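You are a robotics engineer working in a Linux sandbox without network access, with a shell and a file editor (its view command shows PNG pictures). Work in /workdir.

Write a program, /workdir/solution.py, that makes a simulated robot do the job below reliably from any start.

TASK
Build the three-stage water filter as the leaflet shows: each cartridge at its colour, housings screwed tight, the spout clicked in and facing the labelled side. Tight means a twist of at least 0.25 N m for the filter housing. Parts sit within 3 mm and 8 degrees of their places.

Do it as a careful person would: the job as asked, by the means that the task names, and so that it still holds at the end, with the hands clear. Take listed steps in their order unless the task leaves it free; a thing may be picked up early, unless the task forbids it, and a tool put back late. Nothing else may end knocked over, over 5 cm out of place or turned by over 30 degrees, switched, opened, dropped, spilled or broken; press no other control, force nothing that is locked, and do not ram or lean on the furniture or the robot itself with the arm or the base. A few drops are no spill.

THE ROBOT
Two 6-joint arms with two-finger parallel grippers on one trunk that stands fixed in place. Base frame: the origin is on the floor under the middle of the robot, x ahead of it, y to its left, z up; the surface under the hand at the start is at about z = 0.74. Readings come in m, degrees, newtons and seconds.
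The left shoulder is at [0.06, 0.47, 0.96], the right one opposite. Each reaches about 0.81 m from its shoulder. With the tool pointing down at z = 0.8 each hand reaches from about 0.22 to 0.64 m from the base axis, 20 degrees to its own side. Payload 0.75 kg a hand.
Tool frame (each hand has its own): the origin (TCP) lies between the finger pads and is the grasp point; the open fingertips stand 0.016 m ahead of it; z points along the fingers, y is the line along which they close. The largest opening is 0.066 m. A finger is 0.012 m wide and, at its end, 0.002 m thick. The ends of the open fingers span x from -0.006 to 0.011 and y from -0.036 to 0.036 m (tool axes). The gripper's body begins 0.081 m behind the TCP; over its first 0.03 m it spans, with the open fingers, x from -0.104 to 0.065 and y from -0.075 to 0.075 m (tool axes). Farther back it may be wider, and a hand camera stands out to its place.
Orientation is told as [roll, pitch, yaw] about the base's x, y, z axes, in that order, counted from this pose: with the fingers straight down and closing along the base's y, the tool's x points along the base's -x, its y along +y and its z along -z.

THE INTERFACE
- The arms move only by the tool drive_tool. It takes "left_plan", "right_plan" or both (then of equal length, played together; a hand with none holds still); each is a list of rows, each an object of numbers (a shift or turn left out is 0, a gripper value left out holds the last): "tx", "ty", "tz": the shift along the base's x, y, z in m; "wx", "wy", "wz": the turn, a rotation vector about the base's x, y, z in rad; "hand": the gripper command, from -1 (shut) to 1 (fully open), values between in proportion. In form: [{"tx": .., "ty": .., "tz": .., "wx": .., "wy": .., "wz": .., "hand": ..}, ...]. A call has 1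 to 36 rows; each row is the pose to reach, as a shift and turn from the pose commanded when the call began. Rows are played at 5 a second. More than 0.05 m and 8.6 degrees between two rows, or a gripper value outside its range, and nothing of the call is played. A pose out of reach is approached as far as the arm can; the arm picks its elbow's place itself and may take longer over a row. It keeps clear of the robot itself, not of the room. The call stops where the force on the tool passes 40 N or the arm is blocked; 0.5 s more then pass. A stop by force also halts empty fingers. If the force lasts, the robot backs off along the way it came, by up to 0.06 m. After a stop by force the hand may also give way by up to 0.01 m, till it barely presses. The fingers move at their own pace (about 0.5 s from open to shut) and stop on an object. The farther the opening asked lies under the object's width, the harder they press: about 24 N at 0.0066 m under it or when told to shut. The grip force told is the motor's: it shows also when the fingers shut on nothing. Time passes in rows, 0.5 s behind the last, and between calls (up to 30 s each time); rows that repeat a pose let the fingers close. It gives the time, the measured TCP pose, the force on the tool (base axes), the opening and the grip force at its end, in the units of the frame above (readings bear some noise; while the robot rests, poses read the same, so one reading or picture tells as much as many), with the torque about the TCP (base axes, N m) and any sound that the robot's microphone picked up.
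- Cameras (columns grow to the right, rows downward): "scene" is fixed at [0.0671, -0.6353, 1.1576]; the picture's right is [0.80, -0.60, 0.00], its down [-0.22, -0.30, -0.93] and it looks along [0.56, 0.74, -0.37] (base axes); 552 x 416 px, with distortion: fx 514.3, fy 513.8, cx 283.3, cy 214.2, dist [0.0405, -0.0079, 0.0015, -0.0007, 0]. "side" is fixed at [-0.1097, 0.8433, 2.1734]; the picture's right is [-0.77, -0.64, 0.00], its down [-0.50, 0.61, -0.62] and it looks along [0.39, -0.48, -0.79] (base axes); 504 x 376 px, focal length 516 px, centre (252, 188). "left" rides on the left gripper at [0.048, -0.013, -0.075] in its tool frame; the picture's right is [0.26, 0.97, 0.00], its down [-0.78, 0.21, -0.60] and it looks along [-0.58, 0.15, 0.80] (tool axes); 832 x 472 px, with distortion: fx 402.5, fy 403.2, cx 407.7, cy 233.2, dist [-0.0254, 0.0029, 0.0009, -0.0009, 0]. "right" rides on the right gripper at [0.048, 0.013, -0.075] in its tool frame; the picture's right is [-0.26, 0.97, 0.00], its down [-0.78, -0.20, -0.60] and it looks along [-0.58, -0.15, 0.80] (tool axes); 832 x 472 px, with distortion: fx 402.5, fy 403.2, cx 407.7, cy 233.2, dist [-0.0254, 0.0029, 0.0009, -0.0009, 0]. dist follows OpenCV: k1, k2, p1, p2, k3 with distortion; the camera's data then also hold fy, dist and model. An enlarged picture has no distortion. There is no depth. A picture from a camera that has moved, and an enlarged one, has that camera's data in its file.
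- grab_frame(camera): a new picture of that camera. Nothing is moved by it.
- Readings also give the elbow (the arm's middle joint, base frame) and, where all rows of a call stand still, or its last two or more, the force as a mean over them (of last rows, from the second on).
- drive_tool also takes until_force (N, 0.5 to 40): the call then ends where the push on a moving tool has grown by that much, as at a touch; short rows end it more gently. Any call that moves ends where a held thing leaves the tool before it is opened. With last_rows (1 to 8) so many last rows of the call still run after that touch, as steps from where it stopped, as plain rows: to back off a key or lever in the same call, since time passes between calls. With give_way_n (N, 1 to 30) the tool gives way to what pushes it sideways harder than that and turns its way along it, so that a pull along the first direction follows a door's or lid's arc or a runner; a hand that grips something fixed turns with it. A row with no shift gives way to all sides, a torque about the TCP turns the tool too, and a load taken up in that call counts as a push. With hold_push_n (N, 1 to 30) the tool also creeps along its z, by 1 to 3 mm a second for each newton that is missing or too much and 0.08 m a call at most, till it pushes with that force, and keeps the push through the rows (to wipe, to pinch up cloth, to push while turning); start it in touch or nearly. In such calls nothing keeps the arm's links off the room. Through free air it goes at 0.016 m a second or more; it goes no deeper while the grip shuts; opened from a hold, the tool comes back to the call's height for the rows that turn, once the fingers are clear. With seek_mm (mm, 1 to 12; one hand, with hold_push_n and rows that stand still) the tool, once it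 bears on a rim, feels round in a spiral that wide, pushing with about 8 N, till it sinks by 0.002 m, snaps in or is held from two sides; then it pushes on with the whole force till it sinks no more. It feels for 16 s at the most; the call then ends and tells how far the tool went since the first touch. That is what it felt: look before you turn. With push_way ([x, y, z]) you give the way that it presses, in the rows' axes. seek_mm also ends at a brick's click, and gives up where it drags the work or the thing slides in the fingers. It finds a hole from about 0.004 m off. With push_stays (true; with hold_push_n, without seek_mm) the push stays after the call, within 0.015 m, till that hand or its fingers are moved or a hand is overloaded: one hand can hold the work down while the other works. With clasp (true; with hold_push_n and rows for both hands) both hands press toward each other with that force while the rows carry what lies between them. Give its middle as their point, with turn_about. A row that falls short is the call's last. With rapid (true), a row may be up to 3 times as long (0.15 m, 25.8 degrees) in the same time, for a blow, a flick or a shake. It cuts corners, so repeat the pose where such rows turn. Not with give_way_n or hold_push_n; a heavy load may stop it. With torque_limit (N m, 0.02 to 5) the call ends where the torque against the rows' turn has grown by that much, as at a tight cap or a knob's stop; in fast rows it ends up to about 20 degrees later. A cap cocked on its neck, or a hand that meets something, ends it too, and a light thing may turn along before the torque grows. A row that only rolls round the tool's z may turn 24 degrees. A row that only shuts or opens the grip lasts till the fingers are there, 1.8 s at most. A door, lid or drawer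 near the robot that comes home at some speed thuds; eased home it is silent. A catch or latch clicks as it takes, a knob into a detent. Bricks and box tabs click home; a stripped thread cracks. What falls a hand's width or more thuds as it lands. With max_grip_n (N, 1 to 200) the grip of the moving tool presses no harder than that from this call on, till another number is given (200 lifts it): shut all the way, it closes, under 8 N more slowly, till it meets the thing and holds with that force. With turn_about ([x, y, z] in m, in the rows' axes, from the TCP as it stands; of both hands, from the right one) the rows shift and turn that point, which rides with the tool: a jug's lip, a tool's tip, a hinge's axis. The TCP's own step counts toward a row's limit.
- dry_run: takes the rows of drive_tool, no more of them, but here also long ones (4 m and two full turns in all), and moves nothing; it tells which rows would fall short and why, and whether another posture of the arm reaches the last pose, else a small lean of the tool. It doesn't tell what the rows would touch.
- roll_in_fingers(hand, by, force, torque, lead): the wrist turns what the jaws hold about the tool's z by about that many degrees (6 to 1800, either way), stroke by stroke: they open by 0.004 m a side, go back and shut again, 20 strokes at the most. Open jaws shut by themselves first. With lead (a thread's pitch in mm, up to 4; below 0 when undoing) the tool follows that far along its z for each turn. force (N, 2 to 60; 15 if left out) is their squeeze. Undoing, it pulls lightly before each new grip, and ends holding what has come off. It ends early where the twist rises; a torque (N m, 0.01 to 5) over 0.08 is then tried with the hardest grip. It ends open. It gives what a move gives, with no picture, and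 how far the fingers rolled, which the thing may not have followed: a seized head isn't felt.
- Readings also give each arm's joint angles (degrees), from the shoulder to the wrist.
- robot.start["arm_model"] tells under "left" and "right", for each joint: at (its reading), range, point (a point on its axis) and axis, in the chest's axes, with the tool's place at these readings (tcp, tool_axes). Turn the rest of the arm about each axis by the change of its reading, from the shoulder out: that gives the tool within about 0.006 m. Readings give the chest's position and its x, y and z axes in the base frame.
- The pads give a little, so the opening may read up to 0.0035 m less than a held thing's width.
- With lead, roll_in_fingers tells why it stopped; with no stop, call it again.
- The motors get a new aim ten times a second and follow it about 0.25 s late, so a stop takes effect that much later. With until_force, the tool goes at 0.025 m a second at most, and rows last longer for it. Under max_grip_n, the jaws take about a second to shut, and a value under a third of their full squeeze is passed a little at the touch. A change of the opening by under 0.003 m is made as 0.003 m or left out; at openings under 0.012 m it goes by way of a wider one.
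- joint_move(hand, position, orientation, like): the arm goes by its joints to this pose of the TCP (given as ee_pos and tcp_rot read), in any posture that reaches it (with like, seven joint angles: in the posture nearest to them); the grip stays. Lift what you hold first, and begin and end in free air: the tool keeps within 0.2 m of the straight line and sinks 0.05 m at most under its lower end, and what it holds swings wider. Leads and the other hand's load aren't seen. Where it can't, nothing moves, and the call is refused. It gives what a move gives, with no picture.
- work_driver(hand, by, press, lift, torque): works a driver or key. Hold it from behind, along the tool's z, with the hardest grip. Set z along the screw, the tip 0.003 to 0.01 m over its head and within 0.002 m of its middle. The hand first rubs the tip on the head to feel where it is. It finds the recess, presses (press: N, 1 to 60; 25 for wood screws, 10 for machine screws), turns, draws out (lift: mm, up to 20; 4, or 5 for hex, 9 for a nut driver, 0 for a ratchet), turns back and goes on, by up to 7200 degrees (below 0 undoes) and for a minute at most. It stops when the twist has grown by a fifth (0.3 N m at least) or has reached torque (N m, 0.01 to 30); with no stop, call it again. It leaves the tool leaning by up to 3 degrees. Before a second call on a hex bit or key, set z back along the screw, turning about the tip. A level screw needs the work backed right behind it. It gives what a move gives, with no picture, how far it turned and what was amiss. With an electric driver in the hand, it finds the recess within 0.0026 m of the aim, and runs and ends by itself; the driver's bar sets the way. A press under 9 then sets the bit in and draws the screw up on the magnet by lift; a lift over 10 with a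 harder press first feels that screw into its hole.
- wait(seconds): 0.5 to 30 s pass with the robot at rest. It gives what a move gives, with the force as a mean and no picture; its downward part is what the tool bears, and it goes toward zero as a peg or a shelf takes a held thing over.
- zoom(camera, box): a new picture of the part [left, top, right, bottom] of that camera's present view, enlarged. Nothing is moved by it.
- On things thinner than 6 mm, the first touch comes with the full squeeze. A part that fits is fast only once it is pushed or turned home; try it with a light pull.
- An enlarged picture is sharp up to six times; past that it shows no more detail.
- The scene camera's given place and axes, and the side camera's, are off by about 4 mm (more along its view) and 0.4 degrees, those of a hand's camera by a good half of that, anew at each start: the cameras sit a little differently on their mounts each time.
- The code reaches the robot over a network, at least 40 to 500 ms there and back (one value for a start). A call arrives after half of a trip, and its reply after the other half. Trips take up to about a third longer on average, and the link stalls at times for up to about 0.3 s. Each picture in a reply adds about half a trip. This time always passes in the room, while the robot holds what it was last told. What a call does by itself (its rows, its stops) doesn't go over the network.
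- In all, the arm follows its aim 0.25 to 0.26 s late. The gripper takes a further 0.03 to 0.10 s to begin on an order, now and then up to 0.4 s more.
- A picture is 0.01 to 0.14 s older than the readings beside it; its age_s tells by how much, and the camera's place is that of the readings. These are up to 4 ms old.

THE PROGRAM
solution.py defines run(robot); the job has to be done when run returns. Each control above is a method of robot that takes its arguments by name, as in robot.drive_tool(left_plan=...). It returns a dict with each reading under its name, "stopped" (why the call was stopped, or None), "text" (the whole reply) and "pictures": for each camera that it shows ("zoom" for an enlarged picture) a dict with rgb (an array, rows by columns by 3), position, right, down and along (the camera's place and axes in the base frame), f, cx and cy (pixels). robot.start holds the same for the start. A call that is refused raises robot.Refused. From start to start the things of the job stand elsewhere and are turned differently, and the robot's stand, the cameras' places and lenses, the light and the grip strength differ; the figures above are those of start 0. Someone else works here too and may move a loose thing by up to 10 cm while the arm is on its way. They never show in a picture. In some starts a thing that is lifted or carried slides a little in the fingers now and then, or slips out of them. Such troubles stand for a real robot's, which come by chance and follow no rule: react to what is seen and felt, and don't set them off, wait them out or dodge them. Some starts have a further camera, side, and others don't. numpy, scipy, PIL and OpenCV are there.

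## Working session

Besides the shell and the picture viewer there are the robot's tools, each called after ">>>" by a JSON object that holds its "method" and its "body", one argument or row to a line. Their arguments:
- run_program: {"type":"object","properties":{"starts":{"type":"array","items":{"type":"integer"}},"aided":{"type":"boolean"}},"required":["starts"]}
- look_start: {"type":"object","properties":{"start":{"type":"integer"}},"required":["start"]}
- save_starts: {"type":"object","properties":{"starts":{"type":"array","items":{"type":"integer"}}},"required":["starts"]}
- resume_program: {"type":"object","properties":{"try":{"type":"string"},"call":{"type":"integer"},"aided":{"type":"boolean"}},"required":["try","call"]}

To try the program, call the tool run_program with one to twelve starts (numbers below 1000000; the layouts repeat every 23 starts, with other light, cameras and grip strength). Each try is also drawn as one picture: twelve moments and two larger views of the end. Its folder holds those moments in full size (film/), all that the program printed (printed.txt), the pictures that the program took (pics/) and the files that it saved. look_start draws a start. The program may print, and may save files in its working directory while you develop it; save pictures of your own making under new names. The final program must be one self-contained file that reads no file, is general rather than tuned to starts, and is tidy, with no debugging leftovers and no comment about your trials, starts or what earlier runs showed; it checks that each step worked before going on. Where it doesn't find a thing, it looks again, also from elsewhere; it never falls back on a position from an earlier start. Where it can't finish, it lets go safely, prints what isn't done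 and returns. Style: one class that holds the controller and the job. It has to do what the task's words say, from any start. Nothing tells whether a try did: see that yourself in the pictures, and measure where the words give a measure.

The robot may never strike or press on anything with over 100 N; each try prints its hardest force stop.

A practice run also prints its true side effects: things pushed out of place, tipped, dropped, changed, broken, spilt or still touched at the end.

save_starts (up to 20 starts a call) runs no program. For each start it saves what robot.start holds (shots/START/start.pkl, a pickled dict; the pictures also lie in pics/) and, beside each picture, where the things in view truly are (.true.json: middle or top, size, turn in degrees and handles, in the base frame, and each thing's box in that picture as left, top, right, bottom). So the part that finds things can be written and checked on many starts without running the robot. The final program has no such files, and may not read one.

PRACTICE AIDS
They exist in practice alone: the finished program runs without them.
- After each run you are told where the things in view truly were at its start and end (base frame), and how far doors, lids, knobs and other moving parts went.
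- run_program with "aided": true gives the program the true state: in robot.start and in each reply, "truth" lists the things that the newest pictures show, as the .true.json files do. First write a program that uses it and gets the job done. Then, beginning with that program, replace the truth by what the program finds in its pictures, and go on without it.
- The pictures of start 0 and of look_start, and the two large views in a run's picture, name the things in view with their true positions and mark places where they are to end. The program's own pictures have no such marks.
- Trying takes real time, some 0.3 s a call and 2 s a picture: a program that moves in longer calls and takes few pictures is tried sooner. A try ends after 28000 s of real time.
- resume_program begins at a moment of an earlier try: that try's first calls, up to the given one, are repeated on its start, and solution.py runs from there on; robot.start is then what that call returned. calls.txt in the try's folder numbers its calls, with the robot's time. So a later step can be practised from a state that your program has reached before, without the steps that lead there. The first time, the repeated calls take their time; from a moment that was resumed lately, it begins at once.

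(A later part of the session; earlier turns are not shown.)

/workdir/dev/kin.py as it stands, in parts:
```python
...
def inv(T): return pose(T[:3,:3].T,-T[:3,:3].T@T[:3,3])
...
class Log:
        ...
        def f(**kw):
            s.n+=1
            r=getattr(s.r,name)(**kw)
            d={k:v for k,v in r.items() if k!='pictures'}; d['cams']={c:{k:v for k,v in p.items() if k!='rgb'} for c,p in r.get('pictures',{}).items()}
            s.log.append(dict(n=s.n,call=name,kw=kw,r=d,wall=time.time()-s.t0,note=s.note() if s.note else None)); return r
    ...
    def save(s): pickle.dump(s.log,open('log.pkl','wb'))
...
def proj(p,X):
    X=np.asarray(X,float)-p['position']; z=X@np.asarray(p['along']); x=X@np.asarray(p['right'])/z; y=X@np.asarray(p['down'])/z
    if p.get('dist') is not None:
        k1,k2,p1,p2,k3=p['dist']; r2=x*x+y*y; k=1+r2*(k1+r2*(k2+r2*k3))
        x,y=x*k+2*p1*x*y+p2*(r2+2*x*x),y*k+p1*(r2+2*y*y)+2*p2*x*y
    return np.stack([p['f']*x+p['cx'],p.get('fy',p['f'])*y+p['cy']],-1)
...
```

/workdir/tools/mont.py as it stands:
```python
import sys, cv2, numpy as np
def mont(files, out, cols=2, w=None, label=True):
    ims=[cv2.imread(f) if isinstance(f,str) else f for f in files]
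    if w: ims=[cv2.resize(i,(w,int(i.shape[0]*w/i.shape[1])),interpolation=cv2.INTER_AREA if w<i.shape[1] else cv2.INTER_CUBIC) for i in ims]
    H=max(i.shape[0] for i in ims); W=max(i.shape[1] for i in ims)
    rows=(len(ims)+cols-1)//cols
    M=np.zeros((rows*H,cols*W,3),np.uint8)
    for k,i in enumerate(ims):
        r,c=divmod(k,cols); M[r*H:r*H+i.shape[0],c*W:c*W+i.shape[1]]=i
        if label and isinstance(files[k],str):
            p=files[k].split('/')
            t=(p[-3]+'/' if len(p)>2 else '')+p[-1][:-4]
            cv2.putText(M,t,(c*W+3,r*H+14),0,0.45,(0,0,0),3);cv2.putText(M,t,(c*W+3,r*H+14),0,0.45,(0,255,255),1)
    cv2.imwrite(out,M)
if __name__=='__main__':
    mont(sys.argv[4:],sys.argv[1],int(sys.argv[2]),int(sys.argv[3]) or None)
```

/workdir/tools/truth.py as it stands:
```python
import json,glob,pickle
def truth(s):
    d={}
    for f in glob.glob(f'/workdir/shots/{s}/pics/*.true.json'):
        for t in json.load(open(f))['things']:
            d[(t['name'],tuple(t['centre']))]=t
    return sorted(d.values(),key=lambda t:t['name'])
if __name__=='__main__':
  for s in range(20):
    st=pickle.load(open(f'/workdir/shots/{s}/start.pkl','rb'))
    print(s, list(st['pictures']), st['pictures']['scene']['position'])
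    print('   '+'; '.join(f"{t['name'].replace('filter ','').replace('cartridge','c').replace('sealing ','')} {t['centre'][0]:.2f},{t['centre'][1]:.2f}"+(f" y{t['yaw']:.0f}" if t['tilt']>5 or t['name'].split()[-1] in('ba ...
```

View /workdir/tmp/a.png

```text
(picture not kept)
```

```bash
cd /workdir
cat > dev/core.py <<'E'
"""Builds the three-stage water filter with two arms."""
from types import SimpleNamespace as Record

import cv2
import numpy as np
from scipy import ndimage
from scipy.spatial import cKDTree
from scipy.spatial.transform import Rotation

DEG = np.pi / 180
UP = np.array([0.0, 0.0, 1.0])
TABLE = 0.74
SIDE = {"left": 1, "right": -1}
OTHER = {"left": "right", "right": "left"}
UPPER_ARM, CRANK, FOREARM, HAND = 0.30585, 11.22 * DEG, 0.3, 0.1997
JOINT_RANGE = np.array([[-120, 120], [-60, 66], [36, 160], [-150, 150], [14, 120], [-171, 171]]) * DEG
DOWN = np.diag([-1.0, 1.0, -1.0])
WIDE = 0.066
COMPLIANCE = np.array([0.2, 0.155, 0.17, 0.7, 0.5, 1.5]) * DEG
FRICTION = np.array([0.22, 0.1, 0.15, 0.17, 0.15, 0.25]) * DEG
LOAD_FRICTION = 0.53
ERROR_SPREAD = np.r_[np.array([0.9, 0.5, 0.5, 2.5, 1.5, 2.5]) * DEG, [0.002] * 3, [0.3 * DEG] * 2,
                     [0.0025] * 3, [0.2 * DEG] * 3]
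NECKS = np.array([-0.104, -0.020, 0.064])
DECK, NECK_TOP, SPIGOT_TOP = 0.028, 0.045, 0.061
DOTS = np.array([[[x + 0.015 * np.cos(k * np.pi / 3), 0.015 * np.sin(k * np.pi / 3), NECK_TOP] for k in range(6)]
                 + [[x, 0, SPIGOT_TOP]] for x in NECKS]).reshape(-1, 3)


def rot_y(a):
    c, s = np.cos(a), np.sin(a)
    return np.array([[c, 0, s], [0, 1, 0], [-s, 0, c]])


def rot_z(a):
    c, s = np.cos(a), np.sin(a)
    return np.array([[c, -s, 0], [s, c, 0], [0, 0, 1]])


def turn(vector):
    return cv2.Rodrigues(np.asarray(vector, float))[0]


def pose(rotation=None, place=(0, 0, 0)):
    T = np.eye(4)
    if rotation is not None:
        T[:3, :3] = rotation
    T[:3, 3] = place
    return T


def inverse(T):
    return pose(T[:3, :3].T, -T[:3, :3].T @ T[:3, 3])


def apply(T, points):
    return np.asarray(points, float) @ T[:3, :3].T + T[:3, 3]


def moved(T, step):
    """T shifted by step[:3] and, if given, turned about its own origin by step[3:]."""
    return pose(turn(step[3:]) @ T[:3, :3] if len(step) > 3 else T[:3, :3], T[:3, 3] + step[:3])


def gap(A, B):
    """The step that takes pose B to pose A."""
    return np.r_[A[:3, 3] - B[:3, 3], Rotation.from_matrix(A[:3, :3] @ B[:3, :3].T).as_rotvec()]


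def norm(v):
    return np.linalg.norm(v, axis=-1)


def unit(v):
    return np.asarray(v, float) / norm(v)[..., None]


def wrap(angle):
    return (angle + np.pi) % (2 * np.pi) - np.pi


def flat_pose(x):
    return pose(rot_z(x[2]), [x[0], x[1], TABLE])


def tool_axes(heading, lean, roll=0.0):
    """Tool pointing down, its tip leant toward the heading; at roll 0 the camera is underneath."""
    return rot_z(heading) @ rot_y(np.pi - lean) @ rot_z(roll)


def linearised(function, x, step=1e-6):
    value = function(x)
    return value, np.array([(function(x + step * e) - value) / step for e in np.eye(len(x))]).T


CAMERA_MOUNT = {"left": pose(turn(np.array([-31.16, -23.97, 72.42]) * DEG), [0.0477, -0.01263, -0.0751]),
                "right": pose(turn(np.array([-25.67, -33.36, 100.77]) * DEG), [0.0477, 0.01263, -0.0751])}


def shoulder(hand):
    return np.array([0.06, 0.47 * SIDE[hand], 0.96])


def chain(hand, q):
    """Tool pose, and a point on and the direction of each joint's axis."""
    waist = rot_z(q[0])
    top = shoulder(hand)
    elbow = top + (waist @ rot_y(q[1] + CRANK))[:, 2] * UPPER_ARM
    forearm = waist @ rot_y(q[1] + q[2]) @ rot_z(q[3])
    wrist = elbow + forearm[:, 2] * FOREARM
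    tool = forearm @ rot_y(q[4]) @ rot_z(q[5])
    axes = np.array([UP, waist[:, 1], waist[:, 1], forearm[:, 2], forearm[:, 1], tool[:, 2]])
    return pose(tool, wrist + tool[:, 2] * HAND), np.array([top, top, elbow, wrist, wrist, wrist]), axes


def forward(hand, q):
    return chain(hand, q)[0]


def jacobian(hand, q):
    T, points, axes = chain(hand, q)
    return np.vstack([np.cross(axes, T[:3, 3] - points).T, axes.T])


def joints_for(hand, T):
    """Elbow-up joint angles for a tool pose; a pose out of reach gives a straight elbow."""
    w = T[:3, 3] - T[:3, 2] * HAND - shoulder(hand)
    bend = np.arccos(np.clip((w @ w - UPPER_ARM ** 2 - FOREARM ** 2) / (2 * UPPER_ARM * FOREARM), -1, 1))
    waist = np.arctan2(w[1], w[0])
    upper = np.arctan2(norm(w[:2]), w[2]) - np.arctan2(FOREARM * np.sin(bend), UPPER_ARM + FOREARM * np.cos(bend))
    M = (rot_z(waist) @ rot_y(upper + bend)).T @ T[:3, :3]
    return np.array([waist, upper - CRANK, bend + CRANK, np.arctan2(M[1, 2], M[0, 2]),
                     np.arccos(np.clip(M[2, 2], -1, 1)), np.arctan2(M[2, 1], -M[2, 0])])


def joint_margin(q):
    return min((q - JOINT_RANGE[:, 0]).min(), (JOINT_RANGE[:, 1] - q).min())


def joint_loads(hand, q, force=(0, 0, 0)):
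    """Torques on the joints from the links' weight and from a force on the tool."""
    T, points, axes = chain(hand, q)
    torque = np.zeros(6)
    for load, at, carried_by in ((-7.7 * UP, 0.32 * points[1] + 0.68 * points[2], 2),
                                 (-7.3 * UP, 0.4 * points[2] + 0.6 * points[3], 3),
                                 (-7.4 * UP, apply(T, [-0.006, 0, -0.115]), 6), (force, T[:3, 3], 6)):
        torque[:carried_by] += np.sum(axes * np.cross(at - points, load), 1)[:carried_by]
    return torque


def mount(hand, errors):
    tilt = turn(np.r_[errors[9:11], 0])
    return pose(tilt, shoulder(hand) + errors[6:9] - tilt @ shoulder(hand))


def true_tool(hand, q, errors):
    return mount(hand, errors) @ forward(hand, q + errors[:6])


def true_camera(hand, q, errors):
    return true_tool(hand, q, errors) @ moved(CAMERA_MOUNT[hand], errors[11:17])


def project(view, points, camera=None):
    camera = view.camera if camera is None else camera
    local = (np.asarray(points, float) - camera[:3, 3]) @ camera[:3, :3]
    depth = np.maximum(local[..., 2], 0.25 * norm(local))
    x, y = local[..., 0] / depth, local[..., 1] / depth
    k1, k2, p1, p2, k3 = view.dist
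    r2 = x * x + y * y
    k = 1 + r2 * (k1 + r2 * (k2 + r2 * k3))
    x, y = x * k + 2 * p1 * x * y + p2 * (r2 + 2 * x * x), y * k + p1 * (r2 + 2 * y * y) + 2 * p2 * x * y
    return np.stack([view.K[0, 0] * x + view.K[0, 2], view.K[1, 1] * y + view.K[1, 2]], -1)


def rays(view, pixels):
    flat = cv2.undistortPoints(np.asarray(pixels, float).reshape(-1, 1, 2), view.K, view.dist).reshape(-1, 2)
    return np.c_[flat, np.ones(len(flat))] @ view.camera[:3, :3].T


def on_level(view, pixels, height):
    """Where the pixels' rays meet a level plane, and the depth there."""
    directions = rays(view, pixels)
    depth = (height - view.camera[2, 3]) / directions[:, 2]
    return view.camera[:3, 3] + directions * depth[:, None], depth


def sample(image, pixels):
    pixels = np.asarray(pixels, np.float32)
    rows = pixels.reshape(-1, pixels.shape[-2], 2)
    values = cv2.remap(image, rows, None, cv2.INTER_LINEAR, borderMode=cv2.BORDER_REPLICATE)
    return values.reshape(pixels.shape[:-1] + image.shape[2:])


def dark_dots(view):
    """Small dark blobs on a pale ground, as rows of column, row and radius."""
    grey = view.rgb.mean(2)
    sigmas = 1.1 * 1.3 ** np.arange(9)
    blurred = np.array([cv2.GaussianBlur(grey, (0, 0), s) for s in sigmas])
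    response = (blurred[1:] - blurred[:-1]) / (blurred[1:] + 20)
    angles = np.arange(16) * np.pi / 8
    around = np.c_[np.cos(angles), np.sin(angles)]
    dots = []
    for k, v, u in zip(*np.nonzero((response == ndimage.maximum_filter(response, 3)) & (response > 0.025))):
        radius = 1.6 * sigmas[k]
        if min(u, v, grey.shape[1] - 1 - u, grey.shape[0] - 1 - v) < radius + 1:
            continue
        patch = response[k, v - 1:v + 2, u - 1:u + 2]
        mixed = (patch[2, 2] + patch[0, 0] - patch[2, 0] - patch[0, 2]) / 4
        curvature = np.array([[patch[1] @ [1, -2, 1], mixed], [mixed, patch[:, 1] @ [1, -2, 1]]])
        if np.linalg.det(curvature) <= 0.12 * np.trace(curvature) ** 2:
            continue
        ground = sample(view.rgb, [u, v] + around * (1.45 * radius + 1))
        colour = np.median(ground, 0)
        if blurred[0, v, u] < 0.85 * np.percentile(ground.mean(1), 25) and colour.min() > max(55, 0.7 * colour.max()):
            slope = np.array([patch[1, 2] - patch[1, 0], patch[2, 1] - patch[0, 1]]) / 2
            dots.append([*([u, v] - np.linalg.solve(curvature, slope)), radius])
    return np.array(dots).reshape(-1, 3)


def hexagons(view, dots):
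    """Groups of dots that lie like a neck's six holes: middle, first spoke (complex) and the dots' numbers."""
    places, depth = on_level(view, dots[:, :2], TABLE + NECK_TOP)
    radius = dots[:, 2] * depth / view.K[0, 0]
    numbers = np.nonzero((depth < 0.6) & (radius > 0.001) & (radius < 0.0035))[0]
    z = places[numbers, 0] + 1j * places[numbers, 1]
    spokes = np.exp(1j * np.arange(6) * np.pi / 3)
    found = []
    for i, j in cKDTree(places[numbers, :2]).query_pairs(0.019):
        for side in (1, 5):
            middle = z[i] + (z[j] - z[i]) * spokes[side]
            spoke = z[i] - middle
            for tolerance in (0.006, 0.004, 0.003):
                distance = abs((middle + spoke * spokes)[:, None] - z)
                near, nearest = distance.min(1) < tolerance, distance.argmin(1)
                if near.sum() < 4 or not 0.011 < abs(spoke) < 0.019:
                    break
                middle, spoke = np.linalg.lstsq(np.c_[np.ones(6), spokes][near], z[nearest[near]], rcond=None)[0]
            else:
                found.append((near.sum() - 300 * distance.min(1)[near].mean(), middle, spoke,
                              np.where(near, numbers[nearest], -1)))
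    kept = []
    for _, *hexagon in sorted(found, key=lambda f: -f[0]):
        if all(abs(hexagon[0] - other[0]) > 0.04 for other in kept):
            kept.append(hexagon)
    return kept[:5]


def sight_base(view):
    """The camera's pose in the base's frame, from the holes in the necks; None if they aren't seen."""
    dots = dark_dots(view)
    if len(dots) < 10:
        return None
    groups, tree, best = hexagons(view, dots), cKDTree(dots[:, :2]), None
    loose = np.diag([1 / 0.05] * 3 + [1 / 0.2] * 3)
    for middle in groups:
        for end, way in ((g, w) for g in groups if 0.065 < abs(g[0] - middle[0]) < 0.105 for w in (1, -1)):
            along = way * (end[0] - middle[0])
            origin = middle[0] - NECKS[1] * along / abs(along)
            camera = inverse(flat_pose([origin.real, origin.imag, np.angle(along)])) @ view.camera
            model, seen = np.array([(7 * neck + (k + round(np.angle(g[1] / along) * 3 / np.pi)) % 6, g[2][k])
                                    for neck, g in ((1, middle), (1 + way, end)) for k in range(6) if g[2][k] >= 0]).T
            for tolerance in (5, 3, 1.5, 1.2):
                for _ in range(3):
                    miss, J = linearised(lambda x: (project(view, DOTS[model], moved(camera, x))
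                                                    - dots[seen, :2]).ravel() / 0.2, np.zeros(6))
                    information = J.T @ J + loose ** 2
                    camera = moved(camera, -np.linalg.solve(information, J.T @ miss))
                distance, nearest = tree.query(project(view, DOTS, camera))
                model = np.nonzero(distance < tolerance)[0]
                seen = nearest[model]
                if len(model) < 10:
                    break
            else:
                labels = project(view, [[[x + s, -0.039, DECK] for s in (-0.018, 0, 0.018)] for x in NECKS], camera)
                colours = sample(view.rgb, labels)
                inside = np.all((labels > 0) & (labels < view.rgb.shape[1::-1]), -1) & (colours.max(-1) > 90)
                orange = inside & (colours[..., 2] < 0.68 * colours[..., 0]) & (colours[..., 1] < 0.82 * colours[..., 0])
                white = inside & (colours.min(-1) > 0.75 * colours.max(-1))
                score = len(model) + 2 * orange[2].sum() - 2 * orange[:2].sum() - 2 * white[2].sum()
                if (orange[2].any() or len(model) > 15) and (best is None or score > best.score):
                    spread = np.linalg.inv(information) + np.diag([0.0002 ** 2] * 3 + [(0.06 * DEG) ** 2] * 3)
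                    best = Record(camera=camera, weight=np.linalg.cholesky(np.linalg.inv(spread)).T, score=score,
                                  sure=orange[2].any(), count=len(model))
    return best


class FilterBuilder:
    def __init__(self, robot):
        self.robot = robot
        self.arms = {hand: Record(errors=np.zeros(17), camera_offsets=[], weight=0.0, opening=WIDE) for hand in SIDE}
        self.sightings, self.base_places = [], []
        self.read(robot.start)
        for hand, arm in self.arms.items():
            arm.command = arm.q.copy()

    def read(self, reply):
        self.reply = reply
        for hand, arm in self.arms.items():
            q = np.array(reply[hand + "_joint angles"])[[0, 1, 3, 4, 5, 6]] * DEG
            q[[0, 3, 5]] *= -SIDE[hand]
            axes = Rotation.from_euler("xyz", reply[hand + "_tcp_rot"], degrees=True).as_matrix() @ DOWN
            arm.read_pose = pose(axes, reply[hand + "_ee_pos"])
            weight = np.array([8.0] * 3 + [1.0] * 3)
            arm.q = q + np.linalg.lstsq(np.vstack([jacobian(hand, q) * weight[:, None], np.eye(6)]),
                                        np.r_[gap(arm.read_pose, forward(hand, q)) * weight, np.zeros(6)], rcond=None)[0]
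            arm.width = reply[hand + "_width"]
        return reply

    def tool(self, hand):
        arm = self.arms[hand]
        return true_tool(hand, arm.q, arm.errors)

    def posture(self, hand, T):
        errors = self.arms[hand].errors
        return joints_for(hand, inverse(mount(hand, errors)) @ T) - errors[:6]

    def lead(self, hand, q, way, push=(0, 0, 0)):
        """The command at which joints moving that way come to rest at q while the tool pushes so hard."""
        give = COMPLIANCE * joint_loads(hand, q, -np.asarray(push, float) - self.arms[hand].weight * UP)
        return q - give + way * (FRICTION + LOAD_FRICTION * abs(give))

    def play(self, commands, openings=None, **options):
        length = max(len(rows) for rows in commands.values())
        for hand, opening in (openings or {}).items():
            self.arms[hand].opening = opening
        for first in range(0, length, 36):
            plans = {}
            for hand, rows in commands.items():
                arm = self.arms[hand]
                rows = (list(rows) + [rows[-1]] * (length - len(rows)))[first:first + 36]
                grip = {"hand": 2 * arm.opening / WIDE - 1} if openings and hand in openings else {}
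                origin = forward(hand, arm.command)
                plans[hand + "_plan"] = [dict(zip(("tx", "ty", "tz", "wx", "wy", "wz"),
                                                  gap(forward(hand, q), origin).tolist()), **grip) for q in rows]
                arm.command = rows[-1]
            if self.read(self.robot.drive_tool(**plans, **options))["stopped"]:
                print("STOP", self.reply["stopped"])
                return False
        return True

    def anchor(self, hand, q=None):
        """Sets the commanded pose outright, after a call that left it unknown."""
        arm = self.arms[hand]
        q = self.lead(hand, arm.q if q is None else q, 0)
        T = forward(hand, q)
        like = np.insert(q * [-SIDE[hand], 1, 1, -SIDE[hand], 1, -SIDE[hand]], 2, 0) / DEG
        angles = Rotation.from_matrix(T[:3, :3] @ DOWN).as_euler("xyz", degrees=True)
        self.read(self.robot.joint_move(hand=hand, position=T[:3, 3].tolist(), orientation=angles.tolist(),
                                        like=like.tolist()))
        arm.command = q

    def rows(self, hand, path, speed=1.0, push=(0, 0, 0)):
        """Commands that take the arm along a list of postures, easing in and out."""
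        arm = self.arms[hand]
        dense = [arm.q]
        for q in path:
            count = int(abs(q - dense[-1]).max() / (2 * DEG)) + 1
            dense += list(np.linspace(dense[-1], q, count + 1)[1:])
        commands, way = [arm.command], np.zeros(6)
        for before, q in zip(dense, dense[1:]):
            way = np.clip(way + (q - before) / (0.15 * DEG), -1, 1)
            commands.append(self.lead(hand, q, way, push))
        poses = [forward(hand, q) for q in commands]
        steps = np.array([gap(b, a) for a, b in zip(poses, poses[1:])])
        time = np.r_[0, np.cumsum(np.maximum(norm(steps[:, :3]) / 0.044, norm(steps[:, 3:]) / (8 * DEG)) + 1e-9)]
        count = int(time[-1] / speed) + 1
        pace = np.convolve(np.ones(count), np.ones(3 if time[-1] > 0.4 else 1))
        moments = np.cumsum(pace) / pace.sum() * time[-1]
        return list(np.array([np.interp(moments, time, joint) for joint in np.transpose(commands)]).T)

    def line(self, hand, start, end):
        step = gap(end, start)
        count = int(max(norm(step[:3]) / 0.01, norm(step[3:]) / (4 * DEG))) + 1
        return [self.posture(hand, moved(start, step * (k + 1) / count)) for k in range(count)]

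    def glide(self, hand, T, speed=0.5, push=(0, 0, 0), **options):
        rows = self.rows(hand, self.line(hand, self.tool(hand), T), speed, push)
        return self.play({hand: rows + rows[-1:]}, **options)

    def swing(self, targets, speed=1.0, **options):
        rows = {hand: self.rows(hand, [self.posture(hand, T)], speed) for hand, T in targets.items()}
        return self.play({hand: r + r[-1:] for hand, r in rows.items()}, **options)

    def grip(self, hand, opening, force=200):
        self.play({hand: [self.arms[hand].command] * 2}, {hand: opening}, max_grip_n=force)
        return self.arms[hand].width

    def settle(self, hand, T, tip=(0, 0, 0), tolerance=0.0007, tries=8):
        """Nudges the joints till a point on the tool is where pose T would have it."""
        arm, goal = self.arms[hand], self.posture(hand, T)
        for attempt in range(tries + 1):
            now = self.tool(hand)
            miss = (apply(T, tip) - apply(now, tip)) * [1, 1, 0.5]
            if attempt == tries or (norm(miss) < tolerance and norm(gap(T, now)[3:]) < 0.7 * DEG):
                return norm(miss), attempt
            error = goal - arm.q
            way = np.sign(error)
            aim = self.lead(hand, goal, way)
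            aim = np.where((aim - arm.command) * way < 0.5 * abs(error), arm.command + 0.7 * error, aim)
            self.play({hand: [np.where(abs(error) > np.array([0.04, 0.1, 0.08, 0.08, 0.08, 0.25]) * DEG, aim, arm.command)] * 2})

    def look(self, hand, box=None):
        arm = self.arms[hand]
        if box is None:
            picture = self.robot.grab_frame(camera=hand)["pictures"][hand]
        else:
            picture = self.robot.zoom(camera=hand, box=box)["pictures"]["zoom"]
        axes = Rotation.from_matrix(np.transpose([picture["right"], picture["down"], picture["along"]])).as_matrix()
        arm.camera_offsets.append(picture["position"] - apply(arm.read_pose, CAMERA_MOUNT[hand][:3, 3]))
        q = joints_for(hand, pose(axes, picture["position"] - np.median(arm.camera_offsets, 0)) @ inverse(CAMERA_MOUNT[hand]))
        K = np.array([[picture["f"], 0, picture["cx"]], [0, picture.get("fy", picture["f"]), picture["cy"]], [0, 0, 1]])
        return Record(hand=hand, q=q, camera=true_camera(hand, q, arm.errors), rgb=picture["rgb"].astype(np.float32),
                      K=K, dist=np.array(picture.get("dist", np.zeros(5)), float))

    @property
    def base(self):
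        return flat_pose(self.base_places[-1])

    def calibrate(self):
        """Fits both arms' errors and the base's places to all sightings of the base."""
        x = np.r_[self.arms["left"].errors, self.arms["right"].errors, np.ravel(self.base_places)]
        prior = np.r_[1 / ERROR_SPREAD ** 2, 1 / ERROR_SPREAD ** 2, np.zeros(len(x) - 34)]
        for _ in range(3):
            information, slope = np.diag(prior + 1e-3), prior * x
            for s in self.sightings:
                used = np.r_[np.arange(17) + 17 * (s.hand == "right"), 34 + 3 * s.place + np.arange(3)]
                miss, J = linearised(lambda v: s.weight @ gap(inverse(flat_pose(v[17:]))
                                                              @ true_camera(s.hand, s.q, v[:17]), s.camera), x[used])
                trust = 1 / (1 + miss @ miss / 40)
                s.miss = norm(miss)
                information[np.ix_(used, used)] += trust * J.T @ J
                slope[used] += trust * J.T @ miss
            x = x - np.linalg.solve(information, slope)
        self.information = information
        self.arms["left"].errors, self.arms["right"].errors = x[:17], x[17:34]
        self.base_places = list(x[34:].reshape(-1, 3))

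    def note_base(self, view, anew=False):
        sighting = sight_base(view)
        if sighting is None or ((anew or not self.base_places) and not sighting.sure):
            return False
        seen = view.camera @ inverse(sighting.camera)
        if anew or not self.base_places:
            self.base_places.append(np.r_[seen[:2, 3], np.arctan2(seen[1, 0], seen[0, 0])])
        elif norm(gap(seen, self.base)[3:]) > 20 * DEG:
            return False
        sighting.hand, sighting.q, sighting.place = view.hand, view.q, len(self.base_places) - 1
        self.sightings.append(sighting)
        self.calibrate()
        return True
E
cat > dev/exp.py <<'E'
from core import *
import core, pickle, time
from kin import Log, proj
np.set_printoptions(precision=2,suppress=True,linewidth=200)
class Exp(FilterBuilder):
    def __init__(s,robot):
        super().__init__(Log(robot)); s.robot.note=lambda:{h:dict(cmd=a.command.copy(),err=a.errors.copy(),q=a.q.copy(),width=a.width) for h,a in s.arms.items()}
    def truth(s,name,cam='side'):
        return [t for t in s.robot.grab_frame(camera=cam)['truth'] if name in t['name']]
    def zoomat(s,cam,X,size):
        p=s.P0[cam]; u,v=proj(p,X); H,W=p['rgb'].shape[:2]
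        a=max(size/2*p['f']/np.linalg.norm(np.array(X)-p['position']),W/12); t=a*H/W
        u=np.clip(u,a,W-a); v=np.clip(v,t,H-t)
        return s.robot.zoom(camera=cam,box=[int(u-a),int(v-t),int(u+a),int(v+t)])
    def say(s,h,tag=''):
        r=s.reply; T=s.tool(h); a=s.arms[h]
        extra=[f'{k}: {v}' for k,v in r.items() if not k.startswith(('left_','right_','chest')) and k not in('t','text','truth','pictures') and 'allow a turn' not in k and v]
        print(tag,s.robot.n,r['t'],T[:3,3]*1000,'z',T[:3,2],'w %.1f'%(a.width*1000),r[h+'_finger_force'],'F',r[h+'_contact_force'],r[h+'_ft_torque'],'lag',(a.q-a.command)/DEG,*extra)
    def home(s,h): return pose(tool_axes(0,0),[0.33,0.4*SIDE[h],1.0])
    def calviews(s,h,ctr,n=8,anew=False):
        rng=np.random.default_rng(1); v=s.look(h); Q=[]
        necks=apply(s.base,DOTS[6::7]) if s.base_places and not anew else np.array([ctr]*3)
        while len(Q)<n:
            T=pose(tool_axes(-SIDE[h]*rng.uniform(20,80)*DEG,rng.uniform(-8,45)*DEG,rng.uniform(-170,170)*DEG),np.array(ctr)*[1,1,0]+[rng.uniform(-.25,.1),SIDE[h]*rng.uniform(-.1,.25),rng.uniform(0.86,1.0)])
            q=s.posture(h,T)
            if joint_margin(q)<4*DEG: continue
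            pts=apply(T,[[0,0,.02],[-.11,0,-.08],[.07,0,-.07],[0,.08,-.08],[0,-.08,-.08]])
            if (pts[:,2]<0.84).any() or ((pts[:,1]<-0.13)&(pts[:,2]<0.92)).any() or ((pts[:,1]>0.28)&(pts[:,2]<0.89)).any() or (pts[:,0]>0.68).any() or (pts[:,0]<0.2).any(): continue
            C=T@CAMERA_MOUNT[h]; uv=project(v,necks,C)
            if h=='left': uv[:,0]=816-uv[:,0]
            vis=(uv[:,1]>40)&(uv[:,0]>140)&(uv[:,0]<700)&((uv[:,1]<100)|((uv[:,0]<500)&(uv[:,1]<160))|((uv[:,0]>310)&(uv[:,0]<520)&(uv[:,1]<400)))
            if vis.sum()<3 or np.linalg.norm(C[:3,3]-ctr)>0.3: continue
            Q.append((q[5],T))
        for _,T in sorted(Q,key=lambda t:t[0]):
            s.swing({h:T}); ok=s.note_base(s.look(h),anew); anew=anew and not ok
        print(h,[(x.count,round(x.miss,1)) for x in s.sightings if x.hand==h],s.arms[h].errors[:6]/DEG,s.arms[h].errors[11:14]*1000,s.base_places[-1]*[1000,1000,1/DEG])
        s.glide(h,pose(s.tool(h)[:3,:3],[0.35,0.2*SIDE[h],1.0]),1); s.swing({h:s.home(h)})
    def dump(s,name):
        pickle.dump({k:v for k,v in s.__dict__.items() if k!='robot'},open(f'/workdir/tmp/{name}.pkl','wb')); print('DUMP',name,s.robot.n)
    def load(s,name):
        s.__dict__.update(pickle.load(open(f'/workdir/tmp/{name}.pkl','rb'))); s.read(s.robot.wait(seconds=0.5))
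    def radial(s,h,p): d=np.asarray(p)-shoulder(h); return np.arctan2(d[1],d[0])
E
cat > solution.py <<'E'
import sys; sys.path.insert(0,'/workdir/dev')
from exp import *
def run(robot):
    c=Exp(robot); c.P0=robot.start['pictures']
    try:
        for h in SIDE: c.anchor(h)
        c.swing({h:c.home(h) for h in SIDE})
        ctr=c.truth('base')[0]['centre']
        for h in SIDE: c.calviews(h,ctr)
        c.dump('a14')
        h='left'
        for w in (0.05,0.035,0.02,0.0,0.066): c.grip(h,w); c.say(h,'finger'); c.look(h)
        p=apply(c.base,[NECKS[1],0,DECK+0.005]); R=tool_axes(c.radial(h,p),25*DEG); T=pose(R,p-R[:,2]*0.016)
        c.swing({h:moved(T,[0,0,0.08])}); c.glide(h,moved(T,[0,0,.03])); print(c.settle(h,moved(T,[0,0,.03]))); c.glide(h,T,0.2); c.say(h); print(c.settle(h,T)); c.say(h); c.look(h)
        c.grip(h,0); c.say(h,'grip'); c.look(h); c.zoomat('scene',p,0.2)
        for i in range(1,9):
            c.play({h:c.rows(h,[c.posture(h,moved(T,[-0.01*i,0,0]))],0.15)}); c.say(h,'drag')
        c.look(h); c.zoomat('scene',p,0.3); print(c.truth('base'))
        T=c.tool(h)
        for i in range(1,6):
            c.play({h:c.rows(h,[c.posture(h,moved(T,[0,0,0.005*i]))],0.15)}); c.say(h,'lift')
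        c.zoomat('scene',p,0.4); print(c.truth('base'))
        c.glide(h,T,0.1); c.grip(h,WIDE); c.glide(h,moved(T,[0,0,0.1]))
    finally: c.robot.save()
E
```

```text
(no output)
```

>>> {"method": "run_program", "body": {
  "starts": [14],
  "aided": true
}}

```text
start 14: the program ran to its end; ended at 119 s after 83 calls; force stops 1, the hardest at 40 N; side effects: none; picture: runs/007_start14/film.png
truly, at the start (base frame, m): filter base middle [0.475, 0.031, 0.77], turned -166.0 degrees; sealing ring middle [0.47, 0.277, 0.753], turned -86.0 degrees; white filter cartridge middle [0.639, 0.385, 0.79], turned -86.0 degrees; sealing ring middle [0.558, 0.284, 0.753], turned -86.0 degrees; black filter cartridge middle [0.463, 0.372, 0.79], turned -86.0 degrees; sealing ring middle [0.646, 0.29, 0.753], turned -86.0 degrees; orange filter cartridge middle [0.551, 0.378, 0.79], turned -86.0 degrees; filter housing middle [0.395, -0.257, 0.768], turned -97.0 degrees; filter housing middle [0.583, -0.226, 0.801], turned -90.0 degrees; filter housing middle [0.671, -0.225, 0.801], turned -90.0 degrees; filter spout middle [0.583, -0.326, 0.818], turned -90.0 degrees; cartridge tray middle [0.555, 0.329, 0.747], turned -86.0 degrees; housing tray middle [0.584, -0.271, 0.751], turned -90.0 degrees
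truly, at the end (base frame, m): filter base middle [0.427, 0.059, 0.77], turned -163.0 degrees; sealing ring middle [0.47, 0.277, 0.753], turned -86.0 degrees; white filter cartridge middle [0.639, 0.385, 0.79], turned -86.0 degrees; sealing ring middle [0.558, 0.284, 0.753], turned -86.0 degrees; black filter cartridge middle [0.463, 0.372, 0.79], turned -86.0 degrees; sealing ring middle [0.646, 0.29, 0.753], turned -86.0 degrees; orange filter cartridge middle [0.551, 0.378, 0.79], turned -86.0 degrees; filter housing middle [0.395, -0.257, 0.768], turned -97.0 degrees; filter housing middle [0.583, -0.226, 0.801], turned -90.0 degrees; filter housing middle [0.671, -0.225, 0.801], turned -90.0 degrees; filter spout middle [0.583, -0.326, 0.818], turned -90.0 degrees; cartridge tray middle [0.555, 0.329, 0.747], turned -86.0 degrees; housing tray middle [0.584, -0.271, 0.751], turned -90.0 degrees; water filter leaflet middle [0.836, 0.031, 0.873], turned -89.0 degrees
.39, -0.08] lag [-0.02  0.42  0.86 -0.03  0.16  0.12]
drag 63 89.5 [488.68  43.43 787.86] z [ 0.32 -0.3  -0.9 ] w 46.2 25.9 F [16.8, -15.1, -8.3] [0.12, 0.02, 0.11] lag [ 0.74  2.49 -0.4   0.36 -0.39 -0.14]
drag 64 90.6 [484.    47.67 788.1 ] z [ 0.32 -0.3  -0.9 ] w 46.0 26.0 F [18.1, -12.8, -8.7] [0.05, 0.17, 0.01] lag [ 1.42  2.61 -0.79  0.29  0.   -0.06]
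drag 65 91.9 [477.1   52.5  788.31] z [ 0.33 -0.3  -0.9 ] w 46.0 25.8 F [18.6, -11.2, -7.8] [0.15, -0.14, 0.31] lag [ 1.95  2.16  0.16  0.52 -0.93 -0.52]
drag 66 93.8 [470.84  56.06 788.72] z [ 0.32 -0.29 -0.9 ] w 46.0 25.5 F [17.8, -11.6, -9.2] [0.21, -0.27, 0.34] lag [ 2.52  2.24 -0.34  0.37 -0.48 -0.13]
drag 67 95.7 [465.59  58.09 788.84] z [ 0.33 -0.29 -0.9 ] w 46.0 25.5 F [15.7, -7.6, -8.0] [0.06, -0.39, 0.25] lag [ 3.06  2.35 -0.54  0.16 -0.26  0.11]
drag 68 97.8 [459.37  60.38 789.35] z [ 0.33 -0.29 -0.9 ] w 46.0 25.7 F [18.5, -8.7, -8.0] [0.03, -0.08, 0.24] lag [ 3.49  2.25 -0.37  0.51 -0.68 -0.2 ]
drag 69 100.5 [451.04  63.5  789.57] z [ 0.33 -0.28 -0.9 ] w 46.0 25.6 F [18.4, -5.7, -7.7] [-0.25, -0.07, -0.01] lag [ 3.84  2.09 -0.32  0.68 -0.61 -0.4 ]
drag 70 103.2 [444.89  65.06 789.86] z [ 0.34 -0.28 -0.9 ] w 46.0 26.1 F [18.5, -4.9, -5.3] [-0.05, -0.06, 0.1] lag [ 4.23  2.1  -0.33  1.2  -0.46 -0.72]
[{'name': 'filter base', 'centre': [0.432, 0.052, 0.77], 'size': [0.3, 0.1, 0.061], 'yaw': -164.0, 'tilt': 0, 'foot_top_z': [0.74, 0.801]}]
lift 74 106.5 [443.21  65.78 789.97] z [ 0.33 -0.28 -0.9 ] w 46.0 25.9 F [4.1, -4.3, -11.3] [0.09, -0.35, 0.15] lag [-0.06  2.42  0.68  0.02 -0.08 -0.14]
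lift 75 107.5 [442.83  66.25 790.04] z [ 0.33 -0.28 -0.9 ] w 46.0 25.8 F [3.1, -3.0, -13.3] [-0.14, -0.02, 0.0] lag [-0.11  2.98  0.84 -0.2  -0.37 -0.11]
lift 76 108.3 [442.05  67.47 790.4 ] z [ 0.32 -0.27 -0.91] w 46.0 25.5 F [5.3, -5.1, -14.6] [-0.18, -0.03, 0.13] lag [-0.05  3.45  0.83 -0.29 -0.3  -0.39]
lift 77 109.7 [440.89  69.3  790.74] z [ 0.32 -0.26 -0.91] w 46.0 26.0 F [11.0, -12.4, -20.0] [-0.18, 0.01, 0.21] lag [ 0.02  3.86  0.91 -0.32 -0.12 -0.52]
lift 78 111.6 [439.2  72.1 791.1] z [ 0.31 -0.25 -0.92] w 46.0 25.8 F [5.3, -7.1, -20.4] [-0.17, -0.05, 0.27] lag [ 0.09  4.22  1.13 -0.22  0.5  -0.62]
[{'name': 'filter base', 'centre': [0.426, 0.059, 0.77], 'size': [0.3, 0.1, 0.061], 'yaw': -163.0, 'tilt': 0, 'foot_top_z': [0.74, 0.801]}]
STOP stopped in row 1 (left hand): the force on the tool passed its limit at 40 N (the readings are from after the stop); the commanded pose is now the measured one
```

```bash
cd /workdir; head -16 runs/007_start14/printed.txt | cut -c1-300; python3 tools/mont.py tmp/a.png 3 500 $(ls runs/007_start14/pics/*left.png | tail -8 | sed -n '2p;4p;6,8p') $(ls runs/007_start14/pics/*zoom.png | sed -n '1p')
```

```text
left [(16, np.float64(0.5)), (14, np.float64(309.3)), (18, np.float64(1.0)), (17, np.float64(1.0)), (17, np.float64(1.2))] [-0.   -0.    0.2   0.29  0.54  2.77] [-1.02 -0.13 -1.15] [ 477.36   32.67 -165.42]
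right [(18, np.float64(0.8)), (14, np.float64(0.9)), (13, np.float64(1.4)), (17, np.float64(1.5)), (18, np.float64(0.4)), (20, np.float64(1.7)), (19, np.float64(1.0))] [-0.38  0.14 -0.04  1.19  0.92 -2.08] [-4.95 -1.75  2.03] [ 476.48   32.23 -165.53]
DUMP a14 42
finger 43 67.3 [330.33 401.15 999.61] z [ 0.  0. -1.] w 50.0 0.1 F [5.6, -2.1, 0.0] [0.1, 0.12, -0.05] lag [-0.07  0.89  0.18  0.05  0.05  0.25]
finger 45 68.9 [329.99 401.29 999.65] z [ 0.  0. -1.] w 35.0 0.2 F [1.5, -0.8, -0.8] [0.03, -0.14, -0.07] lag [-0.05  0.86  0.2   0.03  0.12  0.26]
finger 47 70.5 [329.71 401.43 999.7 ] z [ 0.  0. -1.] w 20.0 0.0 F [1.5, -0.4, -1.3] [-0.01, -0.12, -0.1] lag [-0.04  0.84  0.21  0.04  0.19  0.21]
finger 49 72.1 [329.48 401.52 999.7 ] z [-0.  0. -1.] w 0.0 20.5 F [1.0, -0.6, -2.2] [0.03, -0.16, -0.05] lag [-0.03  0.85  0.2   0.03  0.28  0.22]
finger 51 73.9 [330.48 401.13 999.7 ] z [ 0.  0. -1.] w 65.5 0.1 F [3.0, -0.5, 0.5] [-0.01, -0.11, -0.11] lag [-0.01  0.85  0.2  -0.03 -0.03  0.29]
(np.float64(0.00022917379022926928), 2)
 57 84.3 [490.44  41.85 788.42] z [ 0.3 -0.3 -0.9] w 65.5 0.1 F [1.2, -1.6, 2.7] [0.15, 0.11, 0.06] lag [ 0.04  0.28  0.49 -0.37  0.07  0.42]
(np.float64(0.0005221062185370039), 1)
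 58 85.4 [490.98  42.51 787.51] z [ 0.3  -0.29 -0.91] w 65.8 0.4 F [-9.6, 8.9, 4.5] [-0.18, -0.05, -0.04] lag [ 0.02  0.37  0.93 -0.1   0.23  0.27]
grip 60 87.0 [491.04  41.95 787.47] z [ 0.3  -0.29 -0.91] w 46.2 25.6 F [-2.5, 3.1, 5.2] [0.0, 0.39, -0.08] lag [-0.02  0.42  0.86 -0.03  0.16  0.12]
drag 63 89.5 [488.68  43.43 787.86] z [ 0.32 -0.3  -0.9 ] w 46.2 25.9 F [16.8, -15.1, -8.3] [0.12, 0.02, 0.11] lag [ 0.74  2.49 -0.4   0.36 -0.39 -0.14]
drag 64 90.6 [484.    47.67 788.1 ] z [ 0.32 -0.3  -0.9 ] w 46.0 26.0 F [18.1, -12.8, -8.7] [0.05, 0.17, 0.01] lag [ 1.42  2.61 -0.79  0.29  0.   -0.06]
drag 65 91.9 [477.1   52.5  788.31] z [ 0.33 -0.3  -0.9 ] w 46.0 25.8 F [18.6, -11.2, -7.8] [0.15, -0.14, 0.31] lag [ 1.95  2.16  0.16  0.52 -0.93 -0.52]
```

View /workdir/tmp/a.png

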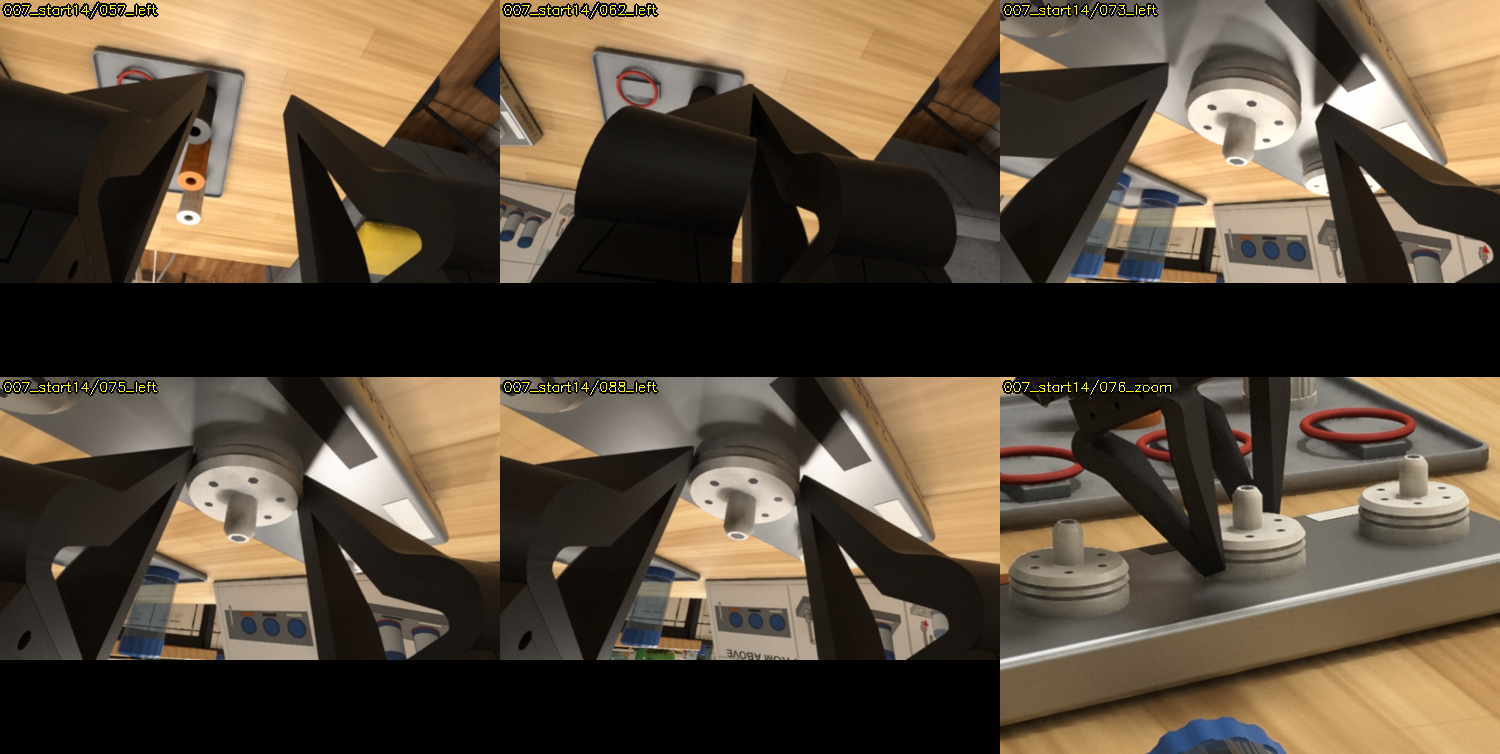

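```bash
cd /workdir
cat > solution.py <<'E'
import sys; sys.path.insert(0,'/workdir/dev')
from exp import *
def run(robot):
    c=Exp(robot); c.load('a14')
    try:
        h='left'
        rings=sorted([np.array(t['centre']) for t in c.truth('ring')],key=lambda p:p[0])
        for k,(w,f) in enumerate(((0.0,200),(0.053,200),(0.0,3))):
            p=rings[k]*[1,1,0]+[0,0,0.7533]; R=tool_axes(-55*DEG,28*DEG); tip=np.array([0.001,0,0.012]); T=pose(R,p-R@tip)
            c.swing({h:moved(T,[0,0,0.12])}); c.look(h); c.glide(h,moved(T,[0,0,.015])); print(c.settle(h,moved(T,[0,0,.015]))); c.glide(h,T,0.2); print(c.settle(h,T)); c.say(h); c.look(h)
            c.grip(h,w,f); c.say(h,'grip'); c.glide(h,moved(T,[0,0,.08])); c.say(h); c.look(h)
            p=apply(c.base,[NECKS[2-k],0,DECK+0.005]); R=tool_axes(c.radial(h,p),28*DEG); T=pose(R,p-R@tip)
            c.glide(h,moved(T,[0,0,.06])); c.glide(h,moved(T,[0,0,.022]),.3); print(c.settle(h,moved(T,[0,0,.022]))); c.look(h)
            c.glide(h,T,0.1); c.say(h,'down'); c.look(h); c.zoomat('scene',p,0.15)
            c.grip(h,WIDE); c.glide(h,moved(T,[0,0,0.1])); c.zoomat('scene',p,0.15)
        for k,name in enumerate(('white','black','orange')):
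            p=np.array(c.truth(name)[0]['centre'])*[1,1,0]+[0,0,0.836-0.012]; R=tool_axes(c.radial(h,p),28*DEG); tip=np.array([0.001,0,0.004]); T=pose(R,p-R@tip)
            c.swing({h:moved(T,[0,0,0.1])}); c.glide(h,T,0.3); print(c.settle(h,T))
            c.grip(h,0); c.say(h,'grip'); c.glide(h,moved(T,[0,0,.12])); c.say(h); c.look(h)
            p=apply(c.base,[NECKS[k],0,NECK_TOP+0.08]); R=tool_axes(c.radial(h,p),28*DEG); T=pose(R,p-R@tip); foot=tip-0.08*R[2]
            c.glide(h,moved(T,[0,0,.08])); c.glide(h,moved(T,[0,0,.022]),.3); print(c.settle(h,moved(T,[0,0,.022]),foot)); c.zoomat('scene',p-0.05*UP,0.2)
            c.glide(h,T,0.1); c.say(h,'down'); print(T[:3,3]*1000); c.zoomat('scene',p-0.05*UP,0.2)
            c.glide(h,T,0.1,push=-8*UP); c.say(h,'push')
            c.glide(h,c.tool(h)); c.grip(h,WIDE); c.glide(h,moved(T,[0,0,0.08])); c.zoomat('scene',p-0.05*UP,0.2)
        c.swing({h:c.home(h)}); print([(t['name'],t['centre'],t['tilt'],t['foot_top_z']) for t in c.truth('')]); c.dump('b14')
    finally: c.robot.save()
E
```

```text
(no output)
```

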